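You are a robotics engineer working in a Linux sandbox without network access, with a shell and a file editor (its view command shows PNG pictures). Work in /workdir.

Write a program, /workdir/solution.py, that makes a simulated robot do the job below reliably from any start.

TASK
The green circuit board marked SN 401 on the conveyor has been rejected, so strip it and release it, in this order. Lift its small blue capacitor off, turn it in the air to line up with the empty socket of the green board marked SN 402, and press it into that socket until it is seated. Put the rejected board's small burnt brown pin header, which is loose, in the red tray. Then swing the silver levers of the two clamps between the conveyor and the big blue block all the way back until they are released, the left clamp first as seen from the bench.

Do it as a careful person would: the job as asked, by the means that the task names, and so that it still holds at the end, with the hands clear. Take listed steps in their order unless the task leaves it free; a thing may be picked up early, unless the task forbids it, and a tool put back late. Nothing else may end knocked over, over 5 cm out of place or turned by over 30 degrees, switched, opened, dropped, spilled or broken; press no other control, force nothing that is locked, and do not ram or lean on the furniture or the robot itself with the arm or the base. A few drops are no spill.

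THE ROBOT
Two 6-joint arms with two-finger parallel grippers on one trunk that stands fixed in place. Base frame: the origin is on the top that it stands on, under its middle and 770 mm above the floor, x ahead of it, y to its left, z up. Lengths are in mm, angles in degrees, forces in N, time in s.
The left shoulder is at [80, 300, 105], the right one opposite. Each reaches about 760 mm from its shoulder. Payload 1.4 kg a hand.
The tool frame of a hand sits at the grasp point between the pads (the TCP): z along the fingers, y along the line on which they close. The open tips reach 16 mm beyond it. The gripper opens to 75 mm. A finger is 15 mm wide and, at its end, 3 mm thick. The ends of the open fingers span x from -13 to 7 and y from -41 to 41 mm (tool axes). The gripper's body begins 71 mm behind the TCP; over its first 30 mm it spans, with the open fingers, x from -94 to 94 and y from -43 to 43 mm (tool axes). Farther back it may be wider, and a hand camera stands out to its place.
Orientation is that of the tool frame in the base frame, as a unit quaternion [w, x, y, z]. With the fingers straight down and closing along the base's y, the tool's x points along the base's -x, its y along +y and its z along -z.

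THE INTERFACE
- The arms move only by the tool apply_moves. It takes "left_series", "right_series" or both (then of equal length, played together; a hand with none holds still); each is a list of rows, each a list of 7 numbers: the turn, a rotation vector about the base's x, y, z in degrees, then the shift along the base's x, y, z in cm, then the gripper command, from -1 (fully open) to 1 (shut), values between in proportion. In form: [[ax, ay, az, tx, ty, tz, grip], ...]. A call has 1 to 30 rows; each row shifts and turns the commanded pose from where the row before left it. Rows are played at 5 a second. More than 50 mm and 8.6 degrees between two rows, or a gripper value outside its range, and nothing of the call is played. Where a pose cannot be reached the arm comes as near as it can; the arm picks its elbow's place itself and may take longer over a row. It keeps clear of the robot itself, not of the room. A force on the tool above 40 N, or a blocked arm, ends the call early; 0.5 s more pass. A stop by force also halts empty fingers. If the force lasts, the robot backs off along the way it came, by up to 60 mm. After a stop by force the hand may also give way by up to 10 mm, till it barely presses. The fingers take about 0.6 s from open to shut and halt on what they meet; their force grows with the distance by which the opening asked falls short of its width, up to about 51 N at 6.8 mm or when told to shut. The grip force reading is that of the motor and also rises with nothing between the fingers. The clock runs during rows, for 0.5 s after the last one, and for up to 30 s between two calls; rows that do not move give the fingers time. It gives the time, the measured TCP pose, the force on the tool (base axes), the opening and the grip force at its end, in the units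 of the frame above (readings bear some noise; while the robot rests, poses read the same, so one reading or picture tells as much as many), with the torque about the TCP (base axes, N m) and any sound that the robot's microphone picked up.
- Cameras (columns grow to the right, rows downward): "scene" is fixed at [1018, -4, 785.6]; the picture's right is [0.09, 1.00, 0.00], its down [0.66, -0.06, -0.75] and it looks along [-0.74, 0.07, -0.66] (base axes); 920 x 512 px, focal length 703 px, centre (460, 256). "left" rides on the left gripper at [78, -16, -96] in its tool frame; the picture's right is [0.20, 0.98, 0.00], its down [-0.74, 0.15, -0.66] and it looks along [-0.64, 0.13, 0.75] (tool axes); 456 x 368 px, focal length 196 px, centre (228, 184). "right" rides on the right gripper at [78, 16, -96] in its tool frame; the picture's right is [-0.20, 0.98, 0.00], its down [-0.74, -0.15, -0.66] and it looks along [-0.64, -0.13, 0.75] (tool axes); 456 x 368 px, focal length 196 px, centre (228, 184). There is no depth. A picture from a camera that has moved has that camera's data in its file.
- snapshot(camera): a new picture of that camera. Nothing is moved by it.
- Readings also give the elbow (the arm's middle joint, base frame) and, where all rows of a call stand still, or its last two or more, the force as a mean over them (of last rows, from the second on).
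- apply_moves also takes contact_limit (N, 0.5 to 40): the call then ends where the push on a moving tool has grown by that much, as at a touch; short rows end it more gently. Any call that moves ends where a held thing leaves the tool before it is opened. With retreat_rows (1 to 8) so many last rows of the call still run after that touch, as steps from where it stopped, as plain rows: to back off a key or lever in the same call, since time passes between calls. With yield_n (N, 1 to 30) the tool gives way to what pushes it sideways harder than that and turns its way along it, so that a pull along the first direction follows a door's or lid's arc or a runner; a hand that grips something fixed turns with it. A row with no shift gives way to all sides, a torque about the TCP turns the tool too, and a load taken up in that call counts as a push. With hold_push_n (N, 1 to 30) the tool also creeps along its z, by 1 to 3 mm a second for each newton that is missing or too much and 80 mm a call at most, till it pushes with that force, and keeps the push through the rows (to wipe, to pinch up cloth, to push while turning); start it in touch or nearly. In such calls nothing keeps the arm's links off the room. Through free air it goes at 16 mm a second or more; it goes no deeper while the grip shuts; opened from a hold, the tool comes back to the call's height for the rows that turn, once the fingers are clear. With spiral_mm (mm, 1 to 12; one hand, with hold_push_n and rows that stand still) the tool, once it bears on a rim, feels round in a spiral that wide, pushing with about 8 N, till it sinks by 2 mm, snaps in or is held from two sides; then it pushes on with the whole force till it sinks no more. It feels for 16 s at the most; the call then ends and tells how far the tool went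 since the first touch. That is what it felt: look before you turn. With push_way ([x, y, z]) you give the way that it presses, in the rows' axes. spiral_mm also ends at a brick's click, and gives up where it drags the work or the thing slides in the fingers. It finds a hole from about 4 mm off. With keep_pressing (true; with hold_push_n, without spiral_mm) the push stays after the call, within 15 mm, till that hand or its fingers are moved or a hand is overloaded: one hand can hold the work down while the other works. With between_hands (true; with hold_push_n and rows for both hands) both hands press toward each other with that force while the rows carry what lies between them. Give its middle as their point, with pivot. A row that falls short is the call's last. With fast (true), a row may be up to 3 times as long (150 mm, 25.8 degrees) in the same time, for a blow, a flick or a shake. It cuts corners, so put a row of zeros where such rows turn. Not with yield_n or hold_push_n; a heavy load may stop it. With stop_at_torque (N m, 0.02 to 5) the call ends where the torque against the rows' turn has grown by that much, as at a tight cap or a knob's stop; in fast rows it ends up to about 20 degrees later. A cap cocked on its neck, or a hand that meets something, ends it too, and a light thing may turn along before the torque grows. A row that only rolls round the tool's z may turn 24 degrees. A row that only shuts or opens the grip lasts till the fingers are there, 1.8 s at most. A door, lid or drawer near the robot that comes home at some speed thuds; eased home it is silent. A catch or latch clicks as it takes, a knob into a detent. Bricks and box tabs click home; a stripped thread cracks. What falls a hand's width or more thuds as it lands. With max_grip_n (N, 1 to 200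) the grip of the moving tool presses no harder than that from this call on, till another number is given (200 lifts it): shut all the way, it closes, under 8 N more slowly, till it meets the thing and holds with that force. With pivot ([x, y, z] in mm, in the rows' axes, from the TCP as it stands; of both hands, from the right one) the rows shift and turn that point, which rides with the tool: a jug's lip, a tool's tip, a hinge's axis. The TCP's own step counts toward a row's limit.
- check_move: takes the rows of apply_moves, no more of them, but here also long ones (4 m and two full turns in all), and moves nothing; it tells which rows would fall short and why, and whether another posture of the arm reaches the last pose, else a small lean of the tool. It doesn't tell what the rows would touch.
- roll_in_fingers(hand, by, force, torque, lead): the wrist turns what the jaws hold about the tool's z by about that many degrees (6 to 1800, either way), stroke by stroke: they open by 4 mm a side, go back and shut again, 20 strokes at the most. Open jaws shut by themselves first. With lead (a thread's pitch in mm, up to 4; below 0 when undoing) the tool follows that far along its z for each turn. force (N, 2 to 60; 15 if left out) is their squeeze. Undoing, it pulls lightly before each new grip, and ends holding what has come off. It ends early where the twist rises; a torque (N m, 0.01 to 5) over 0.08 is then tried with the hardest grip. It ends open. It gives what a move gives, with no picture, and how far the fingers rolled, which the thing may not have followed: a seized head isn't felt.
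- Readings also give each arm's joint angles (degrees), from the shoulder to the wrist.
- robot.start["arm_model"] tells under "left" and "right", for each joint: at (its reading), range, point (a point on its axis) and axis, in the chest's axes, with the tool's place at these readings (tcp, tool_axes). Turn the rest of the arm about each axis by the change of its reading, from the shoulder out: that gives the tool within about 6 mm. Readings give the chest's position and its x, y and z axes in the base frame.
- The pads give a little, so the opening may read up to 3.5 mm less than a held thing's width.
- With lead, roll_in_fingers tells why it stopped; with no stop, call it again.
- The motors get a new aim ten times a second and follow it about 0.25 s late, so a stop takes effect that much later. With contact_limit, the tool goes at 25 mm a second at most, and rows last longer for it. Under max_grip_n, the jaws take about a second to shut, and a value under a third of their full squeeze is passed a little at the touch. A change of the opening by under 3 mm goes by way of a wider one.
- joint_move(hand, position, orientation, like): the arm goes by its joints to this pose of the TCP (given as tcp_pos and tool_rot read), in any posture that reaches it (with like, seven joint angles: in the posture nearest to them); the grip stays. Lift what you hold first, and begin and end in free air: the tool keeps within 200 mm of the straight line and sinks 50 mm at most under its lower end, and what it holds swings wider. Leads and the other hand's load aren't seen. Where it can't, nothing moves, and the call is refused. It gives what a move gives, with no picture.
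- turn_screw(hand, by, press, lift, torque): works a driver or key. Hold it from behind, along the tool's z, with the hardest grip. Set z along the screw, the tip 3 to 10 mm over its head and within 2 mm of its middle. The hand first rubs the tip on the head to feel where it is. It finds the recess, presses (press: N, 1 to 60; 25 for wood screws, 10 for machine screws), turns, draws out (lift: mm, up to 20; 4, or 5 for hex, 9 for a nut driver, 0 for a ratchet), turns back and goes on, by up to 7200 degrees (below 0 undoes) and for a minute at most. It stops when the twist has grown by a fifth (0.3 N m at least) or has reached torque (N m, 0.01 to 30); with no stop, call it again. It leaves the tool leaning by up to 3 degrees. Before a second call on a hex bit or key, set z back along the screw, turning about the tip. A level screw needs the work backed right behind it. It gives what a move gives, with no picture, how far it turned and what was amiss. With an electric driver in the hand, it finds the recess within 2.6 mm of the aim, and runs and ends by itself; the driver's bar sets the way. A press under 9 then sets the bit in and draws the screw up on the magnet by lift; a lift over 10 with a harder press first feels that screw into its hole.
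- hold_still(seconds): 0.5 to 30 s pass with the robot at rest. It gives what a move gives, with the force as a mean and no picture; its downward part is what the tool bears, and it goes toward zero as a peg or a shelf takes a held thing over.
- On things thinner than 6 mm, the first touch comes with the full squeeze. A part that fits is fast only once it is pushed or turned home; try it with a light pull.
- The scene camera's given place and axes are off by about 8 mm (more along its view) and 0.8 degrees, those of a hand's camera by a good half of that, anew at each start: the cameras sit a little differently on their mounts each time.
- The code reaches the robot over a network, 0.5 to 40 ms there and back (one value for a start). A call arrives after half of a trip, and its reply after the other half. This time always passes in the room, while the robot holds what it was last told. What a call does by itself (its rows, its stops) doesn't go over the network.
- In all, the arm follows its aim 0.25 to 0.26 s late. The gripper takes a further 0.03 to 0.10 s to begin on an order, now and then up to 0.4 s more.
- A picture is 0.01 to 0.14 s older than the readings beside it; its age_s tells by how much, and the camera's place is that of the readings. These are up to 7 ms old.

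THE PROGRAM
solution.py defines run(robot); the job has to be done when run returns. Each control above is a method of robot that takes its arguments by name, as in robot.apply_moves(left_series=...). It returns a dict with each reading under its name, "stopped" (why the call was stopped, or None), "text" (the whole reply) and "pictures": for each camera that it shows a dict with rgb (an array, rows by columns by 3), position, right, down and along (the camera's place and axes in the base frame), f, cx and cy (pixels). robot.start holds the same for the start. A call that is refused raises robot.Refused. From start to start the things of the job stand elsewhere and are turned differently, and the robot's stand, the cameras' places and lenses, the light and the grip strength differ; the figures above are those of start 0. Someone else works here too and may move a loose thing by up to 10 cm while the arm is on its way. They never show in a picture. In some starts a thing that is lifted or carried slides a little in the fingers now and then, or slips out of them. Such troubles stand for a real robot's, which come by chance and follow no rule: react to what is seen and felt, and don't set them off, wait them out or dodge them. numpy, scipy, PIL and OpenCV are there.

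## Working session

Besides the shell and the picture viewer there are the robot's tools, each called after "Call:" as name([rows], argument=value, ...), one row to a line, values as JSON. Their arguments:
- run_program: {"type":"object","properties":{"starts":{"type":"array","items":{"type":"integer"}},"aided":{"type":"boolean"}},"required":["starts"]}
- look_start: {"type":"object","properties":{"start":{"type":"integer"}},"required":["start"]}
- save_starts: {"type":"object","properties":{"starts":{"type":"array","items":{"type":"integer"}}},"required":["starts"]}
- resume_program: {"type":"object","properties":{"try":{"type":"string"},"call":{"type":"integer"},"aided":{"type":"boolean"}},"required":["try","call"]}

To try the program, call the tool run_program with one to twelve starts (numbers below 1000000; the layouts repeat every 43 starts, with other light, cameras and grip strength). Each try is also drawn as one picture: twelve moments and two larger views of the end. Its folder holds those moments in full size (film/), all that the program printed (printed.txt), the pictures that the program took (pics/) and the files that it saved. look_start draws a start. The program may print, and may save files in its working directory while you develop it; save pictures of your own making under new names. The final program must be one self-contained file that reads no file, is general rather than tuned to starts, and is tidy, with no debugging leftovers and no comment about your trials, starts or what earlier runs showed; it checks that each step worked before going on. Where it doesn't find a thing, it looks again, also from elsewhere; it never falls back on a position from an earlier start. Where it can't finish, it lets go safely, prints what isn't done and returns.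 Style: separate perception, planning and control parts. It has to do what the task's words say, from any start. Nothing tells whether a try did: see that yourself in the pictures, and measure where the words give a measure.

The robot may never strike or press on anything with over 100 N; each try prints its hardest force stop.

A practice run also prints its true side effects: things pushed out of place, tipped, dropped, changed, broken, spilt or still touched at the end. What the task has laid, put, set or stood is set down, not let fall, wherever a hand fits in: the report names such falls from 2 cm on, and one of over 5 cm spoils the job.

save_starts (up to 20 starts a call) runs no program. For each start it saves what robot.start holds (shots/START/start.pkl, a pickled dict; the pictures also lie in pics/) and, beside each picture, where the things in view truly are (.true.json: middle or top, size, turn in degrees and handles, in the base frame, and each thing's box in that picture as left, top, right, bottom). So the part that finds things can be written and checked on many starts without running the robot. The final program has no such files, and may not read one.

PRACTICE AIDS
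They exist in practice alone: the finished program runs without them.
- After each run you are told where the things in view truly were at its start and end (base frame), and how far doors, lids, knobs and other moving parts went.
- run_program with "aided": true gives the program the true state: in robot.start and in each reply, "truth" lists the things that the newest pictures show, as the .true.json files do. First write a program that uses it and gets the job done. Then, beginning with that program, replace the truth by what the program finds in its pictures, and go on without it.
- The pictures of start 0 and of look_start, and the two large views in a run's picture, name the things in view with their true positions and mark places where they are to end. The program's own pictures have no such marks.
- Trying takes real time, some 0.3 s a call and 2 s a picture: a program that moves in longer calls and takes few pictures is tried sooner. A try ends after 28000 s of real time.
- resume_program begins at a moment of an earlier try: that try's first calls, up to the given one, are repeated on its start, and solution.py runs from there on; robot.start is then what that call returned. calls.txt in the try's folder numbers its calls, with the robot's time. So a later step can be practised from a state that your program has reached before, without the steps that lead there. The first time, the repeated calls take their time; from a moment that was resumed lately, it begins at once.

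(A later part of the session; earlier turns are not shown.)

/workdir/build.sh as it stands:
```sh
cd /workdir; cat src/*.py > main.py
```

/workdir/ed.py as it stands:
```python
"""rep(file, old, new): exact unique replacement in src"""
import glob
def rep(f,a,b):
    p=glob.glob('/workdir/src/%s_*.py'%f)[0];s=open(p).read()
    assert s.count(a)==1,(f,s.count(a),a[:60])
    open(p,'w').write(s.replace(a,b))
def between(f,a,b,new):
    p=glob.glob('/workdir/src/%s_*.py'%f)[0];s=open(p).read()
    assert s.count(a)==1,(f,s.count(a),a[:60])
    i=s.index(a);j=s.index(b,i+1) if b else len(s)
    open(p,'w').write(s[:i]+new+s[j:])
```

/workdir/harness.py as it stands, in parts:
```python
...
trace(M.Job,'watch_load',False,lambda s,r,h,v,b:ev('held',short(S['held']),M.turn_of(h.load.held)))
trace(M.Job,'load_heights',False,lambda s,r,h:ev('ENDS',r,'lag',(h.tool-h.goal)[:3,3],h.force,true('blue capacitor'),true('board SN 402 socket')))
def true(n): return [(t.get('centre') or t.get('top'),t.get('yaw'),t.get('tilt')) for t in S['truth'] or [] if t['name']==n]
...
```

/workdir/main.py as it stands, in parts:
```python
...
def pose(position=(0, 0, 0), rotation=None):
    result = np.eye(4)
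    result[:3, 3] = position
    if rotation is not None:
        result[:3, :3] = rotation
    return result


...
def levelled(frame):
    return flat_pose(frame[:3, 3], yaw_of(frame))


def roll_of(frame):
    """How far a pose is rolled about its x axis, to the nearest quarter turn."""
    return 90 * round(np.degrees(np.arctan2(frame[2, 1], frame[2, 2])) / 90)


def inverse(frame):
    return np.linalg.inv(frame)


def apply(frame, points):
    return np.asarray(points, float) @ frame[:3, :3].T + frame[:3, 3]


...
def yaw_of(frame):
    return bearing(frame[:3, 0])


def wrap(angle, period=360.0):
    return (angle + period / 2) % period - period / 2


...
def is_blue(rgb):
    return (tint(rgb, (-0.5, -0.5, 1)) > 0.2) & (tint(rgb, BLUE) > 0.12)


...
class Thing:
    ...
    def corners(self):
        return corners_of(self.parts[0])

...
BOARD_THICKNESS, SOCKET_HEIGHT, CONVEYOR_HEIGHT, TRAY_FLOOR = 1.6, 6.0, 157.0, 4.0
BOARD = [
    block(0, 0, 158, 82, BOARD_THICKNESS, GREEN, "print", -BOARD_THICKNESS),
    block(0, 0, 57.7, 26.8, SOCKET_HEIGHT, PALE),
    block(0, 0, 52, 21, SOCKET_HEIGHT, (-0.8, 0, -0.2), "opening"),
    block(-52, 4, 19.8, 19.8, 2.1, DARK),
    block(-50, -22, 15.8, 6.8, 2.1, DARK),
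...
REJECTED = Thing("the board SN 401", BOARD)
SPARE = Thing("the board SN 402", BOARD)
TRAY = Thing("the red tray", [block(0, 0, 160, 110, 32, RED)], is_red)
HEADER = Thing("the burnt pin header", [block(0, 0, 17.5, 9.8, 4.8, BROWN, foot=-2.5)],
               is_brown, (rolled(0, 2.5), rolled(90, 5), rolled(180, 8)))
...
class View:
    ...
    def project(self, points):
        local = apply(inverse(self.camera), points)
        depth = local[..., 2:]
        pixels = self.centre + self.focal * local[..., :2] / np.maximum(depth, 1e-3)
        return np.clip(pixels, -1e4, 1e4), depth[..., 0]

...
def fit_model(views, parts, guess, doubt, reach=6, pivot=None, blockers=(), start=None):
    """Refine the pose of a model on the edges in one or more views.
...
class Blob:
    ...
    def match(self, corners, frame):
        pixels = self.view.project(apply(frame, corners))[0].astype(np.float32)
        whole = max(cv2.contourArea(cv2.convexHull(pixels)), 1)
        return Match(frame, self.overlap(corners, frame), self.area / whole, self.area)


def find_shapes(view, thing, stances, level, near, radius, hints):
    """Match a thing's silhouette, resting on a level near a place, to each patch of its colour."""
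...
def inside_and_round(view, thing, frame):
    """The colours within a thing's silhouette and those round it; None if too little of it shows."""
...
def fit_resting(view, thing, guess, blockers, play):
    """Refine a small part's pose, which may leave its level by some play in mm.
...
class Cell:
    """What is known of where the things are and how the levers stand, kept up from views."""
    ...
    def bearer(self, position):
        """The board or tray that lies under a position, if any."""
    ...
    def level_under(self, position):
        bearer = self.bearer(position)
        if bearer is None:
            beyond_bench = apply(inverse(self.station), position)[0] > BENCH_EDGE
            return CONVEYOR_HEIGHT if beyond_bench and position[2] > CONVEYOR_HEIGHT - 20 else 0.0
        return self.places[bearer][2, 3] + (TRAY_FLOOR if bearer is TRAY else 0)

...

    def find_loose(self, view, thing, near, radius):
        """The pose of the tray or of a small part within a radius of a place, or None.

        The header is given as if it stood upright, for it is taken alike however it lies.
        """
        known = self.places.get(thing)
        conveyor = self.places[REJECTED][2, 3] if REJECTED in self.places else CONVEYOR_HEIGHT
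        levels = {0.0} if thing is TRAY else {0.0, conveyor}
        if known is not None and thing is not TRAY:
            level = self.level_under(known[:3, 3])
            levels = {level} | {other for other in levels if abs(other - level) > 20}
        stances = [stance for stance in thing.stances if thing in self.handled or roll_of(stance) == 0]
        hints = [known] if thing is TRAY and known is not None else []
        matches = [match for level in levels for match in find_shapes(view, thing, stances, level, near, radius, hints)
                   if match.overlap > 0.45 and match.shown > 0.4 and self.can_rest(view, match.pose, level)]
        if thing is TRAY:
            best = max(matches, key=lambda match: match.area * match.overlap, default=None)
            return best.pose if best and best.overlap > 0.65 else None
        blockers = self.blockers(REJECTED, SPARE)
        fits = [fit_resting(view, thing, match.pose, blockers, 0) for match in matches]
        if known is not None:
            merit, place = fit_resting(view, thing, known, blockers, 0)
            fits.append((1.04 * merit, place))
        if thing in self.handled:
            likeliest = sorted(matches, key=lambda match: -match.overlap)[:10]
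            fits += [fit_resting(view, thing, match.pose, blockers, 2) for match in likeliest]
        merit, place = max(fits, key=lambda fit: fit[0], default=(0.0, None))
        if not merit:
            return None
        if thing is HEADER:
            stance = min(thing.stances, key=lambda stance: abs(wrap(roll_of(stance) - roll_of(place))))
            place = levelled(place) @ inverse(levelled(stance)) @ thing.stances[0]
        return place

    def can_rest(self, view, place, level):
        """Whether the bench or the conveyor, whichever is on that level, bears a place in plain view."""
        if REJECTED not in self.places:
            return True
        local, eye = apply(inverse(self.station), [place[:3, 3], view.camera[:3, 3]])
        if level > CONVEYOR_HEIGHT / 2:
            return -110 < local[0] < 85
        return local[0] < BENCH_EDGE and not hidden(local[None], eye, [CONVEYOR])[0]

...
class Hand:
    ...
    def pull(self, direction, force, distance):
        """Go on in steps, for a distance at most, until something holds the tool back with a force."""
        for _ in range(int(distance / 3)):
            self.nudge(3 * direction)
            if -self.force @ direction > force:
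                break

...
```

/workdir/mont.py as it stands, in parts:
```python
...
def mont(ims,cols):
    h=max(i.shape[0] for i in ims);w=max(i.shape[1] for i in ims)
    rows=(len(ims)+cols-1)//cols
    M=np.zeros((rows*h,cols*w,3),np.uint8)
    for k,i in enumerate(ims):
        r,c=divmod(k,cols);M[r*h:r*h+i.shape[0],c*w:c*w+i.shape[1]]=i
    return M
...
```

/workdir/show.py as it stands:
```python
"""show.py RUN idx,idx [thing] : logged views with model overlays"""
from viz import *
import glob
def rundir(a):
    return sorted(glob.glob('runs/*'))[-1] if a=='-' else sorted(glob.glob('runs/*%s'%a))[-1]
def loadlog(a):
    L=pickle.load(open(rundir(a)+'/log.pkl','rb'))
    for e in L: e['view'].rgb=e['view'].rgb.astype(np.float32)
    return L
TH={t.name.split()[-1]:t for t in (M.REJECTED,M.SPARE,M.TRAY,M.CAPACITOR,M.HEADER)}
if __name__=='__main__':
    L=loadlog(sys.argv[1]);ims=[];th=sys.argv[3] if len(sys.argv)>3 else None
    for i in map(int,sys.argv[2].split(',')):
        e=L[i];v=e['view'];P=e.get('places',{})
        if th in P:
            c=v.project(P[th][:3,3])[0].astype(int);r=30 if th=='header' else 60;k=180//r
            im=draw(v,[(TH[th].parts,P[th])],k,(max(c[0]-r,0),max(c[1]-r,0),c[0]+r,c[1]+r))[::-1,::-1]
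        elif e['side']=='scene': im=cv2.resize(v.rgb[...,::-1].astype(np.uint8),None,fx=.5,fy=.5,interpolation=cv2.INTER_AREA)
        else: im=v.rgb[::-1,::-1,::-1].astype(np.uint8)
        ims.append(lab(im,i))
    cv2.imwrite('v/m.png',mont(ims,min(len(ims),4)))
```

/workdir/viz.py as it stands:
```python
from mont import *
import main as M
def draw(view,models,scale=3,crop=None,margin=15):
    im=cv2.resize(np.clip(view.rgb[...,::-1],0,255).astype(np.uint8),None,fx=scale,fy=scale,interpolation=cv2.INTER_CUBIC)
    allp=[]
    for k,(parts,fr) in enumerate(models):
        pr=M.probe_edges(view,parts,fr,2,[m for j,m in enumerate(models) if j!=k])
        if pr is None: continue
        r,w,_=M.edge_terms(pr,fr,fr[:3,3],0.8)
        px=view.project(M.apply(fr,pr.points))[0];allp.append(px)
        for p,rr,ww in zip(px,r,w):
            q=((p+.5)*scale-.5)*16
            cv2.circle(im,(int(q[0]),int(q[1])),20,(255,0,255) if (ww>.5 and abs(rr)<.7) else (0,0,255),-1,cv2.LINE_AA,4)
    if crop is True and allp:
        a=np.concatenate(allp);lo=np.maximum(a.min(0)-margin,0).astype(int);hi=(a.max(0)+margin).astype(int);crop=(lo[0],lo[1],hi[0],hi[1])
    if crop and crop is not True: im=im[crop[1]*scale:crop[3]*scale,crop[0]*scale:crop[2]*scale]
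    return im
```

```bash
cd /workdir && awk '$1>=150 && $1<=180' runs/031_start32/events.txt | tr -s ' ' | cut -c1-120; echo; awk '$1>=45 && $1<=145' runs/031_start27/events.txt | grep -v "reg" | tr -s ' ' | cut -c1-120; echo;  awk '$1>=25 && $1<=68' runs/031_start35/events.txt | tr -s ' ' | cut -c1-120; grep -h "held" runs/031_start35/events.txt | tr -s ' '
```

```text
150.1 reg 401 False [ 0. 0.4 -0. 2.1 1.4 0.3 8.4 3.9 0.3]
150.1 lever left v26 True 1.00 n14 58.0 [0.4 3.6 0.6] [58.0]
150.1 swing_lever l left left t64 [-21.1 -21.1]
152.1 reg 401 False [ 0. 0.4 -0. 2.1 1.4 0.3 8.4 3.9 0.3]
152.1 lever left v27 True 1.00 n12 58.0 [0.2 3.5 0.5] [58.0]
155.3 settled [-0.1 0.4 -0.6]
156.3 shut 5.7
164.8 pull 8 N lag 0.8
165.7 pull 6 N lag 3.1
166.4 pull 11 N lag 5.3
167.1 pull 12 N lag 7.8
167.9 pull 16 N lag 9.9
168.6 pull 19 N lag 11.9
169.3 pull 21 N lag 14.4
170.0 pull 24 N lag 16.3
170.8 pull 25 N lag 18.9
171.5 pull 27 N lag 21.1
172.3 STOP stopped in row 1 (left hand): the force on the tool passed its limit at 40 N (the readings are from after the
172.3 TROUBLE the left arm was stopped: stopped in row 1 (left hand): the force on the tool passed its limit at 40 N (th

 45.7 deliver l
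 45.7 stop_over l
 45.7 set_down l [220. 140. 10.8]/91.1
 54.4 let go [219.6 145.4 24.5]/91.4
 56.5 locate capacitor
 56.5 prepare l
 59.9 observe capacitor v9 [219.2 140.9 11.7]/92.2
 59.9 locate capacitor r
 59.9 prepare r
 72.4 mount fit 0.75 n63 [1. 2.3 7.6]/0.3
 75.1 mount fit 0.74 n125 [1. 2.3 7.6]/0.3
 78.6 mount fit 0.77 n194 [1.1 2.3 7.5]/0.3
 81.8 observe 402 v13 [105.4 129.1 1.9]/-88.3
 85.7 observe 402 v14 [108. 129.6 2. ]/-90.0
 88.5 observe tray v15 [ 200.7 -122.6 -0. ]/44.0
 91.4 observe capacitor v16 [222.7 139.5 11.7]/90.7
 91.4 pick r capacitor w18 t20
 96.0 observe capacitor v17 NOT SEEN
 96.0 TROUBLE the capacitor is not where it was
 96.0 locate capacitor
 96.0 prepare l
109.2 observe capacitor v18 [180.6 188.8 11. ]/92.4
109.2 locate capacitor r
109.2 prepare r
124.4 observe capacitor v19 [187.3 190.5 11. ]/90.3
124.4 pick r capacitor w18 t20
128.6 observe capacitor v20 [186. 193. 11.1]/90.7
132.4 observe capacitor v21 [182.4 191.7 11.1]/91.2
136.9 settled [0.8 1. 0.8]
137.8 shut 18.0
137.8 observe capacitor v22 [182.4 192.4 11.1]/91.6
141.7 deliver r
143.7 observe 402 v23 [105.4 130.7 2. ]/-89.9
143.7 held fit 0.89 n71 [ 5.9 -0. 16.9]/-179.9 [ 0.1 -160.4 -0. ]
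143.7 insert r [ 0. -0. 11.]/180.0

 26.1 reg 402 0.88 n404 [-0. 0.6 0.7 3.6 0.3 -0.3 17.2 1.1 1.4]
 26.1 observe 402 v3 [246.9 219.2 1.7]/-128.5
 30.0 reg 401 0.73 n248 [ 0. 1.6 0.8 1.8 0.2 -1. 10. 1.5 9.3]
 30.0 observe capacitor v4 NOT SEEN
 30.0 prepare r
 32.1 reg 401 0.75 n249 [-0. 1.2 0.7 2.3 -0.1 -1.4 11.9 0.8 7.4]
 32.1 observe capacitor v5 [589.7 -72.8 168.4]/129.3
 32.1 pick r capacitor w48 t50
 35.2 reg 401 0.76 n339 [ 0. 0.9 0.2 3.2 -0.5 -1.8 13.6 0.1 3.7]
 35.2 observe capacitor v6 NOT SEEN
 35.2 TROUBLE the capacitor is not where it was
 35.2 locate capacitor
 35.2 prepare r
 37.3 reg 401 0.75 n301 [-0. 0.9 0.2 3.1 -0.5 -1.9 13.5 0. 4.2]
 37.3 observe capacitor v7 [588.9 -70.5 167.7]/130.2
 37.3 pick r capacitor w48 t50
 39.9 reg 401 0.76 n344 [ 0. 0.7 0.1 3.4 -0.5 -1.9 14.3 0.2 3. ]
 39.9 observe capacitor v8 [588.4 -72.8 169.1]/130.0
 42.1 reg 401 0.73 n387 [ 0. 0.6 0.2 3.5 -0.9 -2.4 15.2 -0.8 2.8]
 42.1 observe capacitor v9 NOT SEEN
 44.8 settled [ 0.5 -0.2 0.4]
 46.2 shut 48.9
 46.2 reg 401 0.62 n325 [-0. 0.6 0.1 3.6 -1.1 -2.5 15.5 -1.2 2.9]
 46.2 observe capacitor v10 NOT SEEN
 48.5 deliver r
 48.5 reg 402 False [-0. 0.6 0.1 3.6 -1.1 -2.5 15.5 -1.2 2.9]
 48.5 observe 402 v11 NOT SEEN
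 48.5 locate 402 r
 48.5 prepare r
 67.1 reg 402 0.92 n405 [ 0. 2.2 -0.2 2.4 -0.8 -2.1 8.5 -0.7 10.3]
 67.1 observe 402 v12 [237.7 227.1 3.3]/-126.3
 67.1 stop_over r
 67.1 set_down r [185. 105. 10.8]/-126.3
129.2 held fit 0.73 n56 [ 3.9 -0.8 16.3]/179.8 [ -0.2 -158.5 0.4]
131.0 held fit 0.79 n59 [-0.6 0.7 23.3]/179.8 [ -0.2 -160.7 0.1]
133.8 held fit 0.84 n65 [-0.6 0.6 23.3]/179.9 [ -0.1 -161.2 0.1]
135.5 held fit 0.84 n63 [-0.8 0.7 23.2]/179.9 [ -0.2 -162.1 0.1]
```

```bash
cd /workdir && export OMP_NUM_THREADS=1; python - <<'EOF'
from show import *
ims=[]
L=loadlog('031_start35')
for i in (4,5,6,9,10):
    e=L[i];P=e['places'];v=e['view'];c=v.project(P['capacitor'][:3,3])[0].astype(int)
    ims.append(lab(draw(v,[(M.CAPACITOR.parts,P['capacitor'])],3,(max(c[0]-70,0),max(c[1]-55,0),c[0]+70,c[1]+55))[::-1,::-1],i))
    f=M.fit_model([v],M.CAPACITOR.parts,P['capacitor'],[2.5,2.5,.3,.3,.3,6],4,blockers=[(M.BOARD,P['401'])]);ins,ring=M.inside_and_round(v,M.CAPACITOR,f.pose)
    print(i,'%.2f n%d'%(f.support,f.count),np.mean(np.linalg.norm(ring-np.median(ins,0),axis=1)>25),M.is_blue(ins).mean(),np.median(ins,0),P['capacitor'][:3,3],M.yaw_of(P['capacitor']))
cv2.imwrite('v/m.png',mont(ims,3))
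EOF
```

```text
4 0.30 n14 0.9123711340206185 0.7511230907457322 [ 43.  63. 115.] [577.98140224 -66.81951265 167.18456903] 130.94515351460063
5 0.85 n29 1.0 0.9562955254942768 [ 34.  55. 109.] [589.70498335 -72.76622825 168.35185247] 129.33836166341695
6 0.38 n18 0.8690476190476191 1.0 [ 32.  52. 104.] [586.97469305 -74.70784488 167.71252009] 129.7799568227325
9 0.09 n5 0.8585271317829457 0.9519188354653727 [ 33.  52. 103.] [586.54450277 -70.50296607 169.06490512] 130.89438568306022
10 0.13 n5 0.6039119804400978 0.8627450980392157 [32. 48. 95.] [586.34602126 -70.96041706 169.64871185] 131.1913886356142
```

View /workdir/v/m.png

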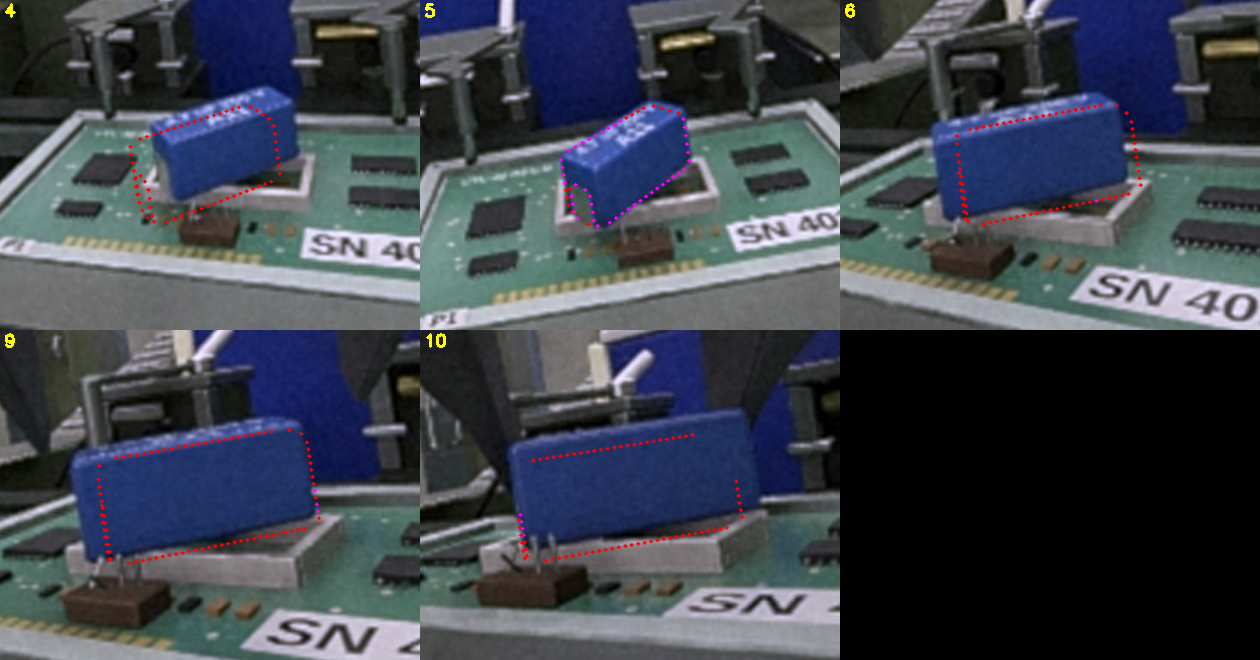

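```bash
cd /workdir && export OMP_NUM_THREADS=1; grep -h "observe capacitor\|overview" runs/02[4-8]*/events.txt runs/031*/events.txt | grep -oE "\[ ?5[0-9.]+ +-?[0-9.]+ +1[67][0-9.]*\]/[-0-9.]+" | grep -vE "/-?(8|9)[0-9]\." | awk '{gsub(/[\[\]\/]/," ");printf "%s ",int($3+0.5)}'; echo; cat > e8.py <<'EOF'
from ed import *
between('g','    def find_loose(','    def can_rest(','''    def find_loose(self, view, thing, near, radius):
        """The pose of the tray or of a small part within a radius of a place, or None."""
        known = self.places.get(thing)
        conveyor = self.places[REJECTED][2, 3] if REJECTED in self.places else CONVEYOR_HEIGHT
        levels = {0.0} if thing is TRAY else {0.0, conveyor}
        if known is not None and thing is not TRAY:
            level = self.level_under(known[:3, 3])
            levels = {level} | {other for other in levels if abs(other - level) > 20}
        stances = [stance for stance in thing.stances if thing in self.handled or roll_of(stance) == 0]
        hints = [known] if thing is TRAY and known is not None else []
        matches = [match for level in levels for match in find_shapes(view, thing, stances, level, near, radius, hints)
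                   if match.overlap > 0.45 and match.shown > 0.4 and self.can_rest(view, match.pose, level)]
        if thing is not TRAY:
            return self.fit_part(view, thing, matches)
        best = max(matches, key=lambda match: match.area * match.overlap, default=None)
        return best.pose if best and best.overlap > 0.65 else None

    def fit_part(self, view, thing, matches):
        """The best pose of a small part, starting from where it was and from matches of its shape, or None.

        The header is given as if it stood upright, for it is taken alike however it lies.
        """
        blockers = self.blockers(REJECTED, SPARE)
        fits = [fit_resting(view, thing, match.pose, blockers, 0) for match in matches]
        if thing in self.places:
            for x, y in ((0, 0), (5, 0), (-5, 0), (0, 5), (0, -5)):
                merit, place = fit_resting(view, thing, pose([x, y, 0]) @ self.places[thing], blockers, 0)
                fits.append((1.04 * merit, place))
        if thing in self.handled:
            likeliest = sorted(matches, key=lambda match: -match.overlap)[:10]
            fits += [fit_resting(view, thing, match.pose, blockers, 2) for match in likeliest]
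        fits = [(merit - 0.5 * self.is_unlikely(thing, place), place) for merit, place in fits if merit]
        if not fits:
            return None
        _, place = max(fits, key=lambda fit: fit[0])
        if thing is HEADER:
            stance = min(thing.stances, key=lambda stance: abs(wrap(roll_of(stance) - roll_of(place))))
            place = levelled(place) @ inverse(levelled(stance)) @ thing.stances[0]
        return place

    def is_unlikely(self, thing, place):
        """Whether a pose has a part reach into a socket's wall, or float beside it."""
        board = self.bearer(place[:3, 3])
        if board not in (REJECTED, SPARE):
            return apply(place, thing.corners)[:, 2].min() > self.level_under(place[:3, 3]) + 4
        local = inverse(self.places[board]) @ place
        if np.linalg.norm(local[:2, 3]) < 8 and abs(wrap(yaw_of(local), 180)) < 8 and board is SPARE:
            return False
        shares = np.array(list(itertools.product(np.linspace(0.1, 0.9, 5), repeat=3)))
        points = apply(local, thing.corners[0] + shares * np.ptp(thing.corners, axis=0))
        over_socket = np.all(np.abs(points[:, :2]) < BOARD[1].high[:2], 1).any()
        return over_socket == (apply(local, thing.corners)[:, 2].min() < 3.5)

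''')
rep('p','''            if -self.force @ direction > force:''','''            if -self.force @ direction > force or np.linalg.norm(self.force) > force + 6:''')
rep('r','27, 33)','24, 33)')
EOF
cp main.py before.py; python e8.py; sh build.sh; cat > t41.py <<'EOF'
"""regression of find_loose on logs: t41.py THING RUNS ; prints error vs truth (relative to nearest board)"""
from show import *
import re,time
np.set_printoptions(precision=1,suppress=True,linewidth=170)
name=sys.argv[1];th=TH[name];tn={'capacitor':'blue capacitor','header':'burnt pin header'}[name]
tot=0
for run in sys.argv[2:]:
  for d in sorted(glob.glob('runs/'+run+'*')):
    if not glob.glob(d+'/log.pkl'): continue
    L=loadlog(d[5:]);ev=open(d+'/events.txt').read();out=[]
    first=min([float(m) for m in re.findall(r'^ *([\d.]+) +shut',ev,re.M)] if name=='capacitor' else [float(m) for m in re.findall(r'^ *([\d.]+) +set_down . \[[^\]]*\]/[-\d.]+ tray',ev,re.M)] or [1e9])
    known=None
    for m in re.finditer(r'observe %s v(\d+)'%name,ev):
        i=int(m.group(1));e=L[i];P=e['places'];v=e['view']
        c=M.Cell();c.places={TH[k]:p for k,p in P.items() if k!=name}
        if e['t']>=first: c.handled={th}
        T=[t for t in e['truth'] or [] if t['name']==tn]
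        if not T: continue
        t=np.array(T[0].get('centre') or T[0].get('top'),float)
        B='401' if t[2]>100 else '402'
        if name in P: c.places[th]=P[name]
        if known is not None and t[2]>100 and np.linalg.norm(t-known[0])<1: c.places[th]=P['401']@known[1]
        t0=time.time();h=c.find_loose(v,th,P[name][:3,3] if name in P else t,100);tot+=time.time()-t0
        if h is None: out.append('%d:none'%i);continue
        if t[2]>100:
            known=(t,M.inverse(P['401'])@h);r=known[1][:3,3]-([0,0,17] if name=='capacitor' else [0,-29,2.5]);out.append('%d:%s'%(i,str(r).replace('  ',' ')))
        else: out.append('%d:z%.0f'%(i,h[2,3]-t[2]))
    print(d[5:],' '.join(out))
print(tot)
EOF
python t41.py capacitor 031 028 027 026
```

```text
175 175 168 174 175 174 174 175 174 175 175 174 174 174 175 173 174 175 175 175 175 175 175 175 175 176 175 175 174 175 174 174 175 174 174 175 174 175 175 174 175 174 175 174 174 175 175 168 174 174 174 174 173 174 174 175 174 174 174 175 174 174 174 174 168 168 169 
031_start27 5:[-0.3 -0.3 0.1] 6:[ 0.4 0.1 -0.1] 7:[ 0.3 -0. -0.1] 8:[0.7 0.1 0. ] 9:z1 16:z1 17:z-0 18:z-0 19:z0 20:z0 21:z0 22:z0 27:z1
031_start32 4:[0.3 0.5 0.1] 5:[ 0.1 -0.3 0.1] 6:[0.7 0.6 0.1] 7:[ 0.8 2.8 -0.2] 12:z0
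031_start35 4:[-3.8 10.6 -5.6] 5:[-0.5 11. -5.5] 6:[-15.1 14.9 -4.9] 7:[-4. 10.1 -5. ] 8:[-9.1 18.9 -4.6] 9:none 10:none 13:z0 17:z0 18:z0 19:z0 20:z0 25:z-1
028_start11 4:[-0. -0.3 0.2] 5:[ 0.1 -0.4 0.2] 6:[0.6 0.2 0.1] 7:[1.7 1.6 0.1] 8:z-0 9:z3 10:z3 11:z-0 14:z-3 23:z-1 24:z-0 25:z-1 26:z-1 32:z1
028_start31 5:[-0.1 0.2 0. ] 6:[ 0.3 0.1 -0. ] 7:[ 0.3 -0.1 -0.1] 8:[-0.2 0.9 0.3] 9:z-0 14:z-1 15:z-1 16:z-1 17:z-1 23:none 25:z-0
028_start38 4:[-0.1 0.6 -0.1] 8:[-1.  0.5 -0.1] 9:[-0.7 0.1 0.1] 10:[-0.6 0.1 0.2] 11:[1.1 2.2 0.2] 17:z1 18:z1
027_start11 4:[0. 0. 0.1] 5:[ 0.9 0.4 -0. ] 6:[0.5 0.3 0.1] 7:[0.5 1.8 0.2] 8:z2 9:z2 10:z2 11:z1 48:z-1 49:z-1 50:z-1 51:z-0 68:z-1
027_start16 5:[-0.2 -0.3 0.1] 6:[ 0.6 0.3 -0.1] 7:[ 1.  0.7 -0.1] 8:[0.3 1.5 0. ] 15:z1
027_start20 5:[0.2 0.3 0.1] 6:[ 0. -0.4 0.1] 7:[0.5 0.2 0.1] 8:[2.1 2.6 0.9] 9:z1 10:z-0 11:z-0 12:z-0 13:z1 14:z-0 15:z-0 16:z-0 21:z-2
026_start0 4:[-0.3 0.1 0. ] 5:[ 0.2 0.1 -0.1] 6:[ 0.4 0.3 -0.2] 7:[ 0.6 0.3 -0.1] 8:z0 9:z-0 10:z-0 11:z-0 16:z1
026_start11 4:[0.1 0.1 0.1] 5:[0.6 0.1 0. ] 6:[0.4 0.1 0.1] 7:none 8:[-0.4 0.1 0.2] 9:[-0.1 0.2 0.2] 10:[0.4 0.6 0.1] 11:[-0.4 1.4 0.9] 12:[-2.7 2.3 0.8] 13:[-2.7 2.5 0.5] 14:[-2.1 3.  0.3] 15:[-1.9 4.8 0.2] 16:[-4.6 4.  1.2] 17:[-4.8 4.6 0.9] 18:[-3.5 5.7 0.4] 19:[-3.  7.5 1.1] 20:[-3.8 9.2 0.8] 24:[-3.6 8.9 0.9] 25:[-3.7 9.  0.6] 26:[-3.7 9.1 0.6] 27:[-3.3 8.3 1.4] 28:z-0 29:z-0 30:z-0 31:z-1 46:z0
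026_start8 4:[-0.3 -0.4 0.1] 5:[ 0.2 -0.  0. ] 6:[ 0.3 0.1 -0. ] 7:[ 0.8 1.1 -0.1] 9:z2 10:z-0 11:z-1 12:z-1 13:none 14:none 15:z0 16:z0 17:z4 18:z3 37:z0
215.12705326080322
```

```bash
cd /workdir && ls && wc -l src/*.py && cat build.sh
```

```text
__pycache__
armerr.pkl
armerr.py
armerr.txt
ba.py
ba2.py
before.py
build.sh
cams007.pkl
dev.py
dev_solution.py
drops.json
e1.py
e2.py
e3.py
e4.py
e5.py
e6.py
e7.py
e8.py
ed.py
exp.py
exp_solution.py
fing.pkl
fing.py
g.sh
good_0.py
good_1.py
good_2.py
harness.py
kin.py
later
main.py
mont.py
old
pics
rej_scene.pkl
runs
shots
show.py
showlog.py
solution.py
src
start0
summ.py
sweep.py
t1.py
t10.py
t11.py
t12.py
t13.py
t14.py
t15.py
t16.py
t17.py
t2.py
t20.py
t21.py
t22.py
t23.py
t24.py
t25.py
t26.py
t27.py
t28.py
t29.py
t3.py
t30.py
t31.py
t32.py
t33.py
t34.py
t35.py
t36.py
t37.py
t38.py
t39.py
t4.py
t40.py
t41.py
t5.py
t6.py
t7.py
t8.py
t9.py
truth.py
v
viz.py
   95 src/a_geometry.py
  105 src/b_models.py
  204 src/c_fit.py
   80 src/d_search.py
   69 src/e_fingers.py
  153 src/f_shapes.py
  173 src/g_cell.py
   74 src/k_chain.py
  130 src/l_room.py
  237 src/m_plans.py
  185 src/p_hand.py
  164 src/q_rig.py
  396 src/r_job.py
 2065 total
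cd /workdir; cat src/*.py > main.py
```

```bash
cd /workdir && cat src/g_cell.py
```

```text
class Cell:
    """What is known of where the things are and how the levers stand, kept up from views."""

    def __init__(self):
        self.places = {}
        self.handled = set()
        self.pivots = dict(PIVOTS)
        self.swings = dict.fromkeys(PIVOTS, CLAMPED)

    @property
    def station(self):
        return self.places[REJECTED] @ STATION

    def lever(self, clamp, swing=None):
        return self.station @ flat_pose(self.pivots[clamp], self.swings[clamp] if swing is None else swing)

    def bearer(self, position):
        """The board or tray that lies under a position, if any."""
        for thing in (TRAY, SPARE, REJECTED):
            if thing in self.places:
                local = apply(inverse(self.places[thing]), position)
                if np.all(np.abs(local[:2]) < thing.parts[0].high[:2]) and local[2] > -20:
                    return thing
        return None

    def level_under(self, position):
        bearer = self.bearer(position)
        if bearer is None:
            beyond_bench = apply(inverse(self.station), position)[0] > BENCH_EDGE
            return CONVEYOR_HEIGHT if beyond_bench and position[2] > CONVEYOR_HEIGHT - 20 else 0.0
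        return self.places[bearer][2, 3] + (TRAY_FLOOR if bearer is TRAY else 0)

    def put(self, thing, place):
        """Note where a thing is; what lies on it goes with it."""
        if thing.colour and abs(wrap(yaw_of(place) - yaw_of(self.places.get(thing, place)))) > 90:
            place = place @ flat_pose((0, 0, 0), 180)
        for rider in (CAPACITOR, HEADER):
            if rider in self.places and self.bearer(self.places[rider][:3, 3]) is thing:
                self.places[rider] = place @ inverse(self.places[thing]) @ self.places[rider]
        self.places[thing] = place

    def note_fall(self, thing, position):
        """Expect a part straight below the place where it was lost."""
        self.places[thing] = flat_pose([*position[:2], self.level_under(position)]) @ thing.stances[0]

    def blockers(self, *things):
        return [(thing.parts, self.places[thing]) for thing in things if thing in self.places]

    def read_overview(self, view, things):
        """Look for some things in a view of the whole cell. Gives those that were found."""
        found = []
        for thing in things:
            if thing is REJECTED:
                place = self.overview_board(view, CONVEYOR_HEIGHT, (400, -450), (780, 450), range(-120, -59, 5))
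            elif thing is SPARE:
                place = self.overview_board(view, BOARD_THICKNESS, (-100, -600), (500, 600), range(0, 360, 6))
            else:
                place = self.find_loose(view, thing, np.array([300, 0, 0]), 650)
            if place is not None:
                self.put(thing, place)
                found.append(thing)
        return found

    @staticmethod
    def overview_board(view, height, low, high, yaws):
        fits = [fit_model([view], BOARD, guess, [10, 10, 8, 1, 1, 5], 4)
                for guess in board_guesses(view, height, low, high, yaws)]
        best = max(fits, key=lambda fit: fit.support, default=None)
        if best is None or best.support < 0.45:
            return None
        middle = view.ground(view.project(best.pose[:3, 3])[0], height)
        return flat_pose(middle, yaw_of(best.pose))

    def find_board(self, view, board, near, pivot, radius):
        """A board's pose in a hand's view, whose camera may be off about a pivot, or None."""
        blockers = self.blockers(CAPACITOR, HEADER)
        if board in self.places:
            fit = fit_model([view], BOARD, self.places[board], [4, 4, 3, 1.5, 1.5, 1.5], 6, pivot, blockers)
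            if fit.support > min(0.6, 0.35 + 0.6 * view.steepness(fit.pose[:3, 3])) and fit.count > 80:
                return fit.pose
        if radius > 0 and view.steepness(near) > 0.3:
            height, yaws = ((CONVEYOR_HEIGHT, range(-120, -59, 5)) if board is REJECTED
                            else (BOARD_THICKNESS, range(0, 360, 6)))
            fit = search_board(view, height, near, radius, yaws, pivot, blockers)
            if fit.support > 0.55 and fit.count > 80:
                return fit.pose
        return None

    def find_loose(self, view, thing, near, radius):
        """The pose of the tray or of a small part within a radius of a place, or None."""
        known = self.places.get(thing)
        conveyor = self.places[REJECTED][2, 3] if REJECTED in self.places else CONVEYOR_HEIGHT
        levels = {0.0} if thing is TRAY else {0.0, conveyor}
        if known is not None and thing is not TRAY:
            level = self.level_under(known[:3, 3])
            levels = {level} | {other for other in levels if abs(other - level) > 20}
        stances = [stance for stance in thing.stances if thing in self.handled or roll_of(stance) == 0]
        hints = [known] if thing is TRAY and known is not None else []
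        matches = [match for level in levels for match in find_shapes(view, thing, stances, level, near, radius, hints)
                   if match.overlap > 0.45 and match.shown > 0.4 and self.can_rest(view, match.pose, level)]
        if thing is not TRAY:
            return self.fit_part(view, thing, matches)
        best = max(matches, key=lambda match: match.area * match.overlap, default=None)
        return best.pose if best and best.overlap > 0.65 else None

    def fit_part(self, view, thing, matches):
        """The best pose of a small part, starting from where it was and from matches of its shape, or None.

        The header is given as if it stood upright, for it is taken alike however it lies.
        """
        blockers = self.blockers(REJECTED, SPARE)
        fits = [fit_resting(view, thing, match.pose, blockers, 0) for match in matches]
        if thing in self.places:
            for x, y in ((0, 0), (5, 0), (-5, 0), (0, 5), (0, -5)):
                merit, place = fit_resting(view, thing, pose([x, y, 0]) @ self.places[thing], blockers, 0)
                fits.append((1.04 * merit, place))
        if thing in self.handled:
            likeliest = sorted(matches, key=lambda match: -match.overlap)[:10]
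            fits += [fit_resting(view, thing, match.pose, blockers, 2) for match in likeliest]
        fits = [(merit - 0.5 * self.is_unlikely(thing, place), place) for merit, place in fits if merit]
        if not fits:
            return None
        _, place = max(fits, key=lambda fit: fit[0])
        if thing is HEADER:
            stance = min(thing.stances, key=lambda stance: abs(wrap(roll_of(stance) - roll_of(place))))
            place = levelled(place) @ inverse(levelled(stance)) @ thing.stances[0]
        return place

    def is_unlikely(self, thing, place):
        """Whether a pose has a part reach into a socket's wall, or float beside it."""
        board = self.bearer(place[:3, 3])
        if board not in (REJECTED, SPARE):
            return apply(place, thing.corners)[:, 2].min() > self.level_under(place[:3, 3]) + 4
        local = inverse(self.places[board]) @ place
        if np.linalg.norm(local[:2, 3]) < 8 and abs(wrap(yaw_of(local), 180)) < 8 and board is SPARE:
            return False
        shares = np.array(list(itertools.product(np.linspace(0.1, 0.9, 5), repeat=3)))
        points = apply(local, thing.corners[0] + shares * np.ptp(thing.corners, axis=0))
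        over_socket = np.all(np.abs(points[:, :2]) < BOARD[1].high[:2], 1).any()
        return over_socket == (apply(local, thing.corners)[:, 2].min() < 3.5)

    def can_rest(self, view, place, level):
        """Whether the bench or the conveyor, whichever is on that level, bears a place in plain view."""
        if REJECTED not in self.places:
            return True
        local, eye = apply(inverse(self.station), [place[:3, 3], view.camera[:3, 3]])
        if level > CONVEYOR_HEIGHT / 2:
            return -110 < local[0] < 85
        return local[0] < BENCH_EDGE and not hidden(local[None], eye, [CONVEYOR])[0]

    def read_swing(self, view, clamp):
        """Note how a lever stands in a view from above. Tells whether the view shows it."""
        starts = [self.station @ flat_pose(PIVOTS[clamp], swing) for swing in np.linspace(0, CLAMPED, 7)]
        fit = find_lever(view, LEVER_AND_ARM, starts[3], starts, 90)
        if fit.support < 0.22 or fit.count < 15:
            return False
        self.swings[clamp] = float(np.clip(yaw_of(inverse(self.station) @ fit.pose), 0, CLAMPED))
        return True

    def read_lever(self, view, clamp, swing_known):
        """Note where a lever is in a hand's view, and how it stands. Tells whether the view shows it."""
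        guess = self.station @ flat_pose(PIVOTS[clamp], self.swings[clamp])
        swings = [self.swings[clamp]] if swing_known else np.linspace(0, CLAMPED, 5)
        starts = [pose([0, y, z]) @ self.lever(clamp, swing)
                  for swing in swings for y, z in ((0, 0), (-7, 0), (7, 0), (0, -6), (0, 6))]
        fit = find_lever(view, LEVER, guess, starts, 0.5 if swing_known else 40)
        if fit.support < 0.6 or fit.count < 8:
            return False
        lever = inverse(self.station) @ fit.pose
        self.pivots[clamp], self.swings[clamp] = lever[:3, 3], float(np.clip(yaw_of(lever), 0, CLAMPED))
        return True
```

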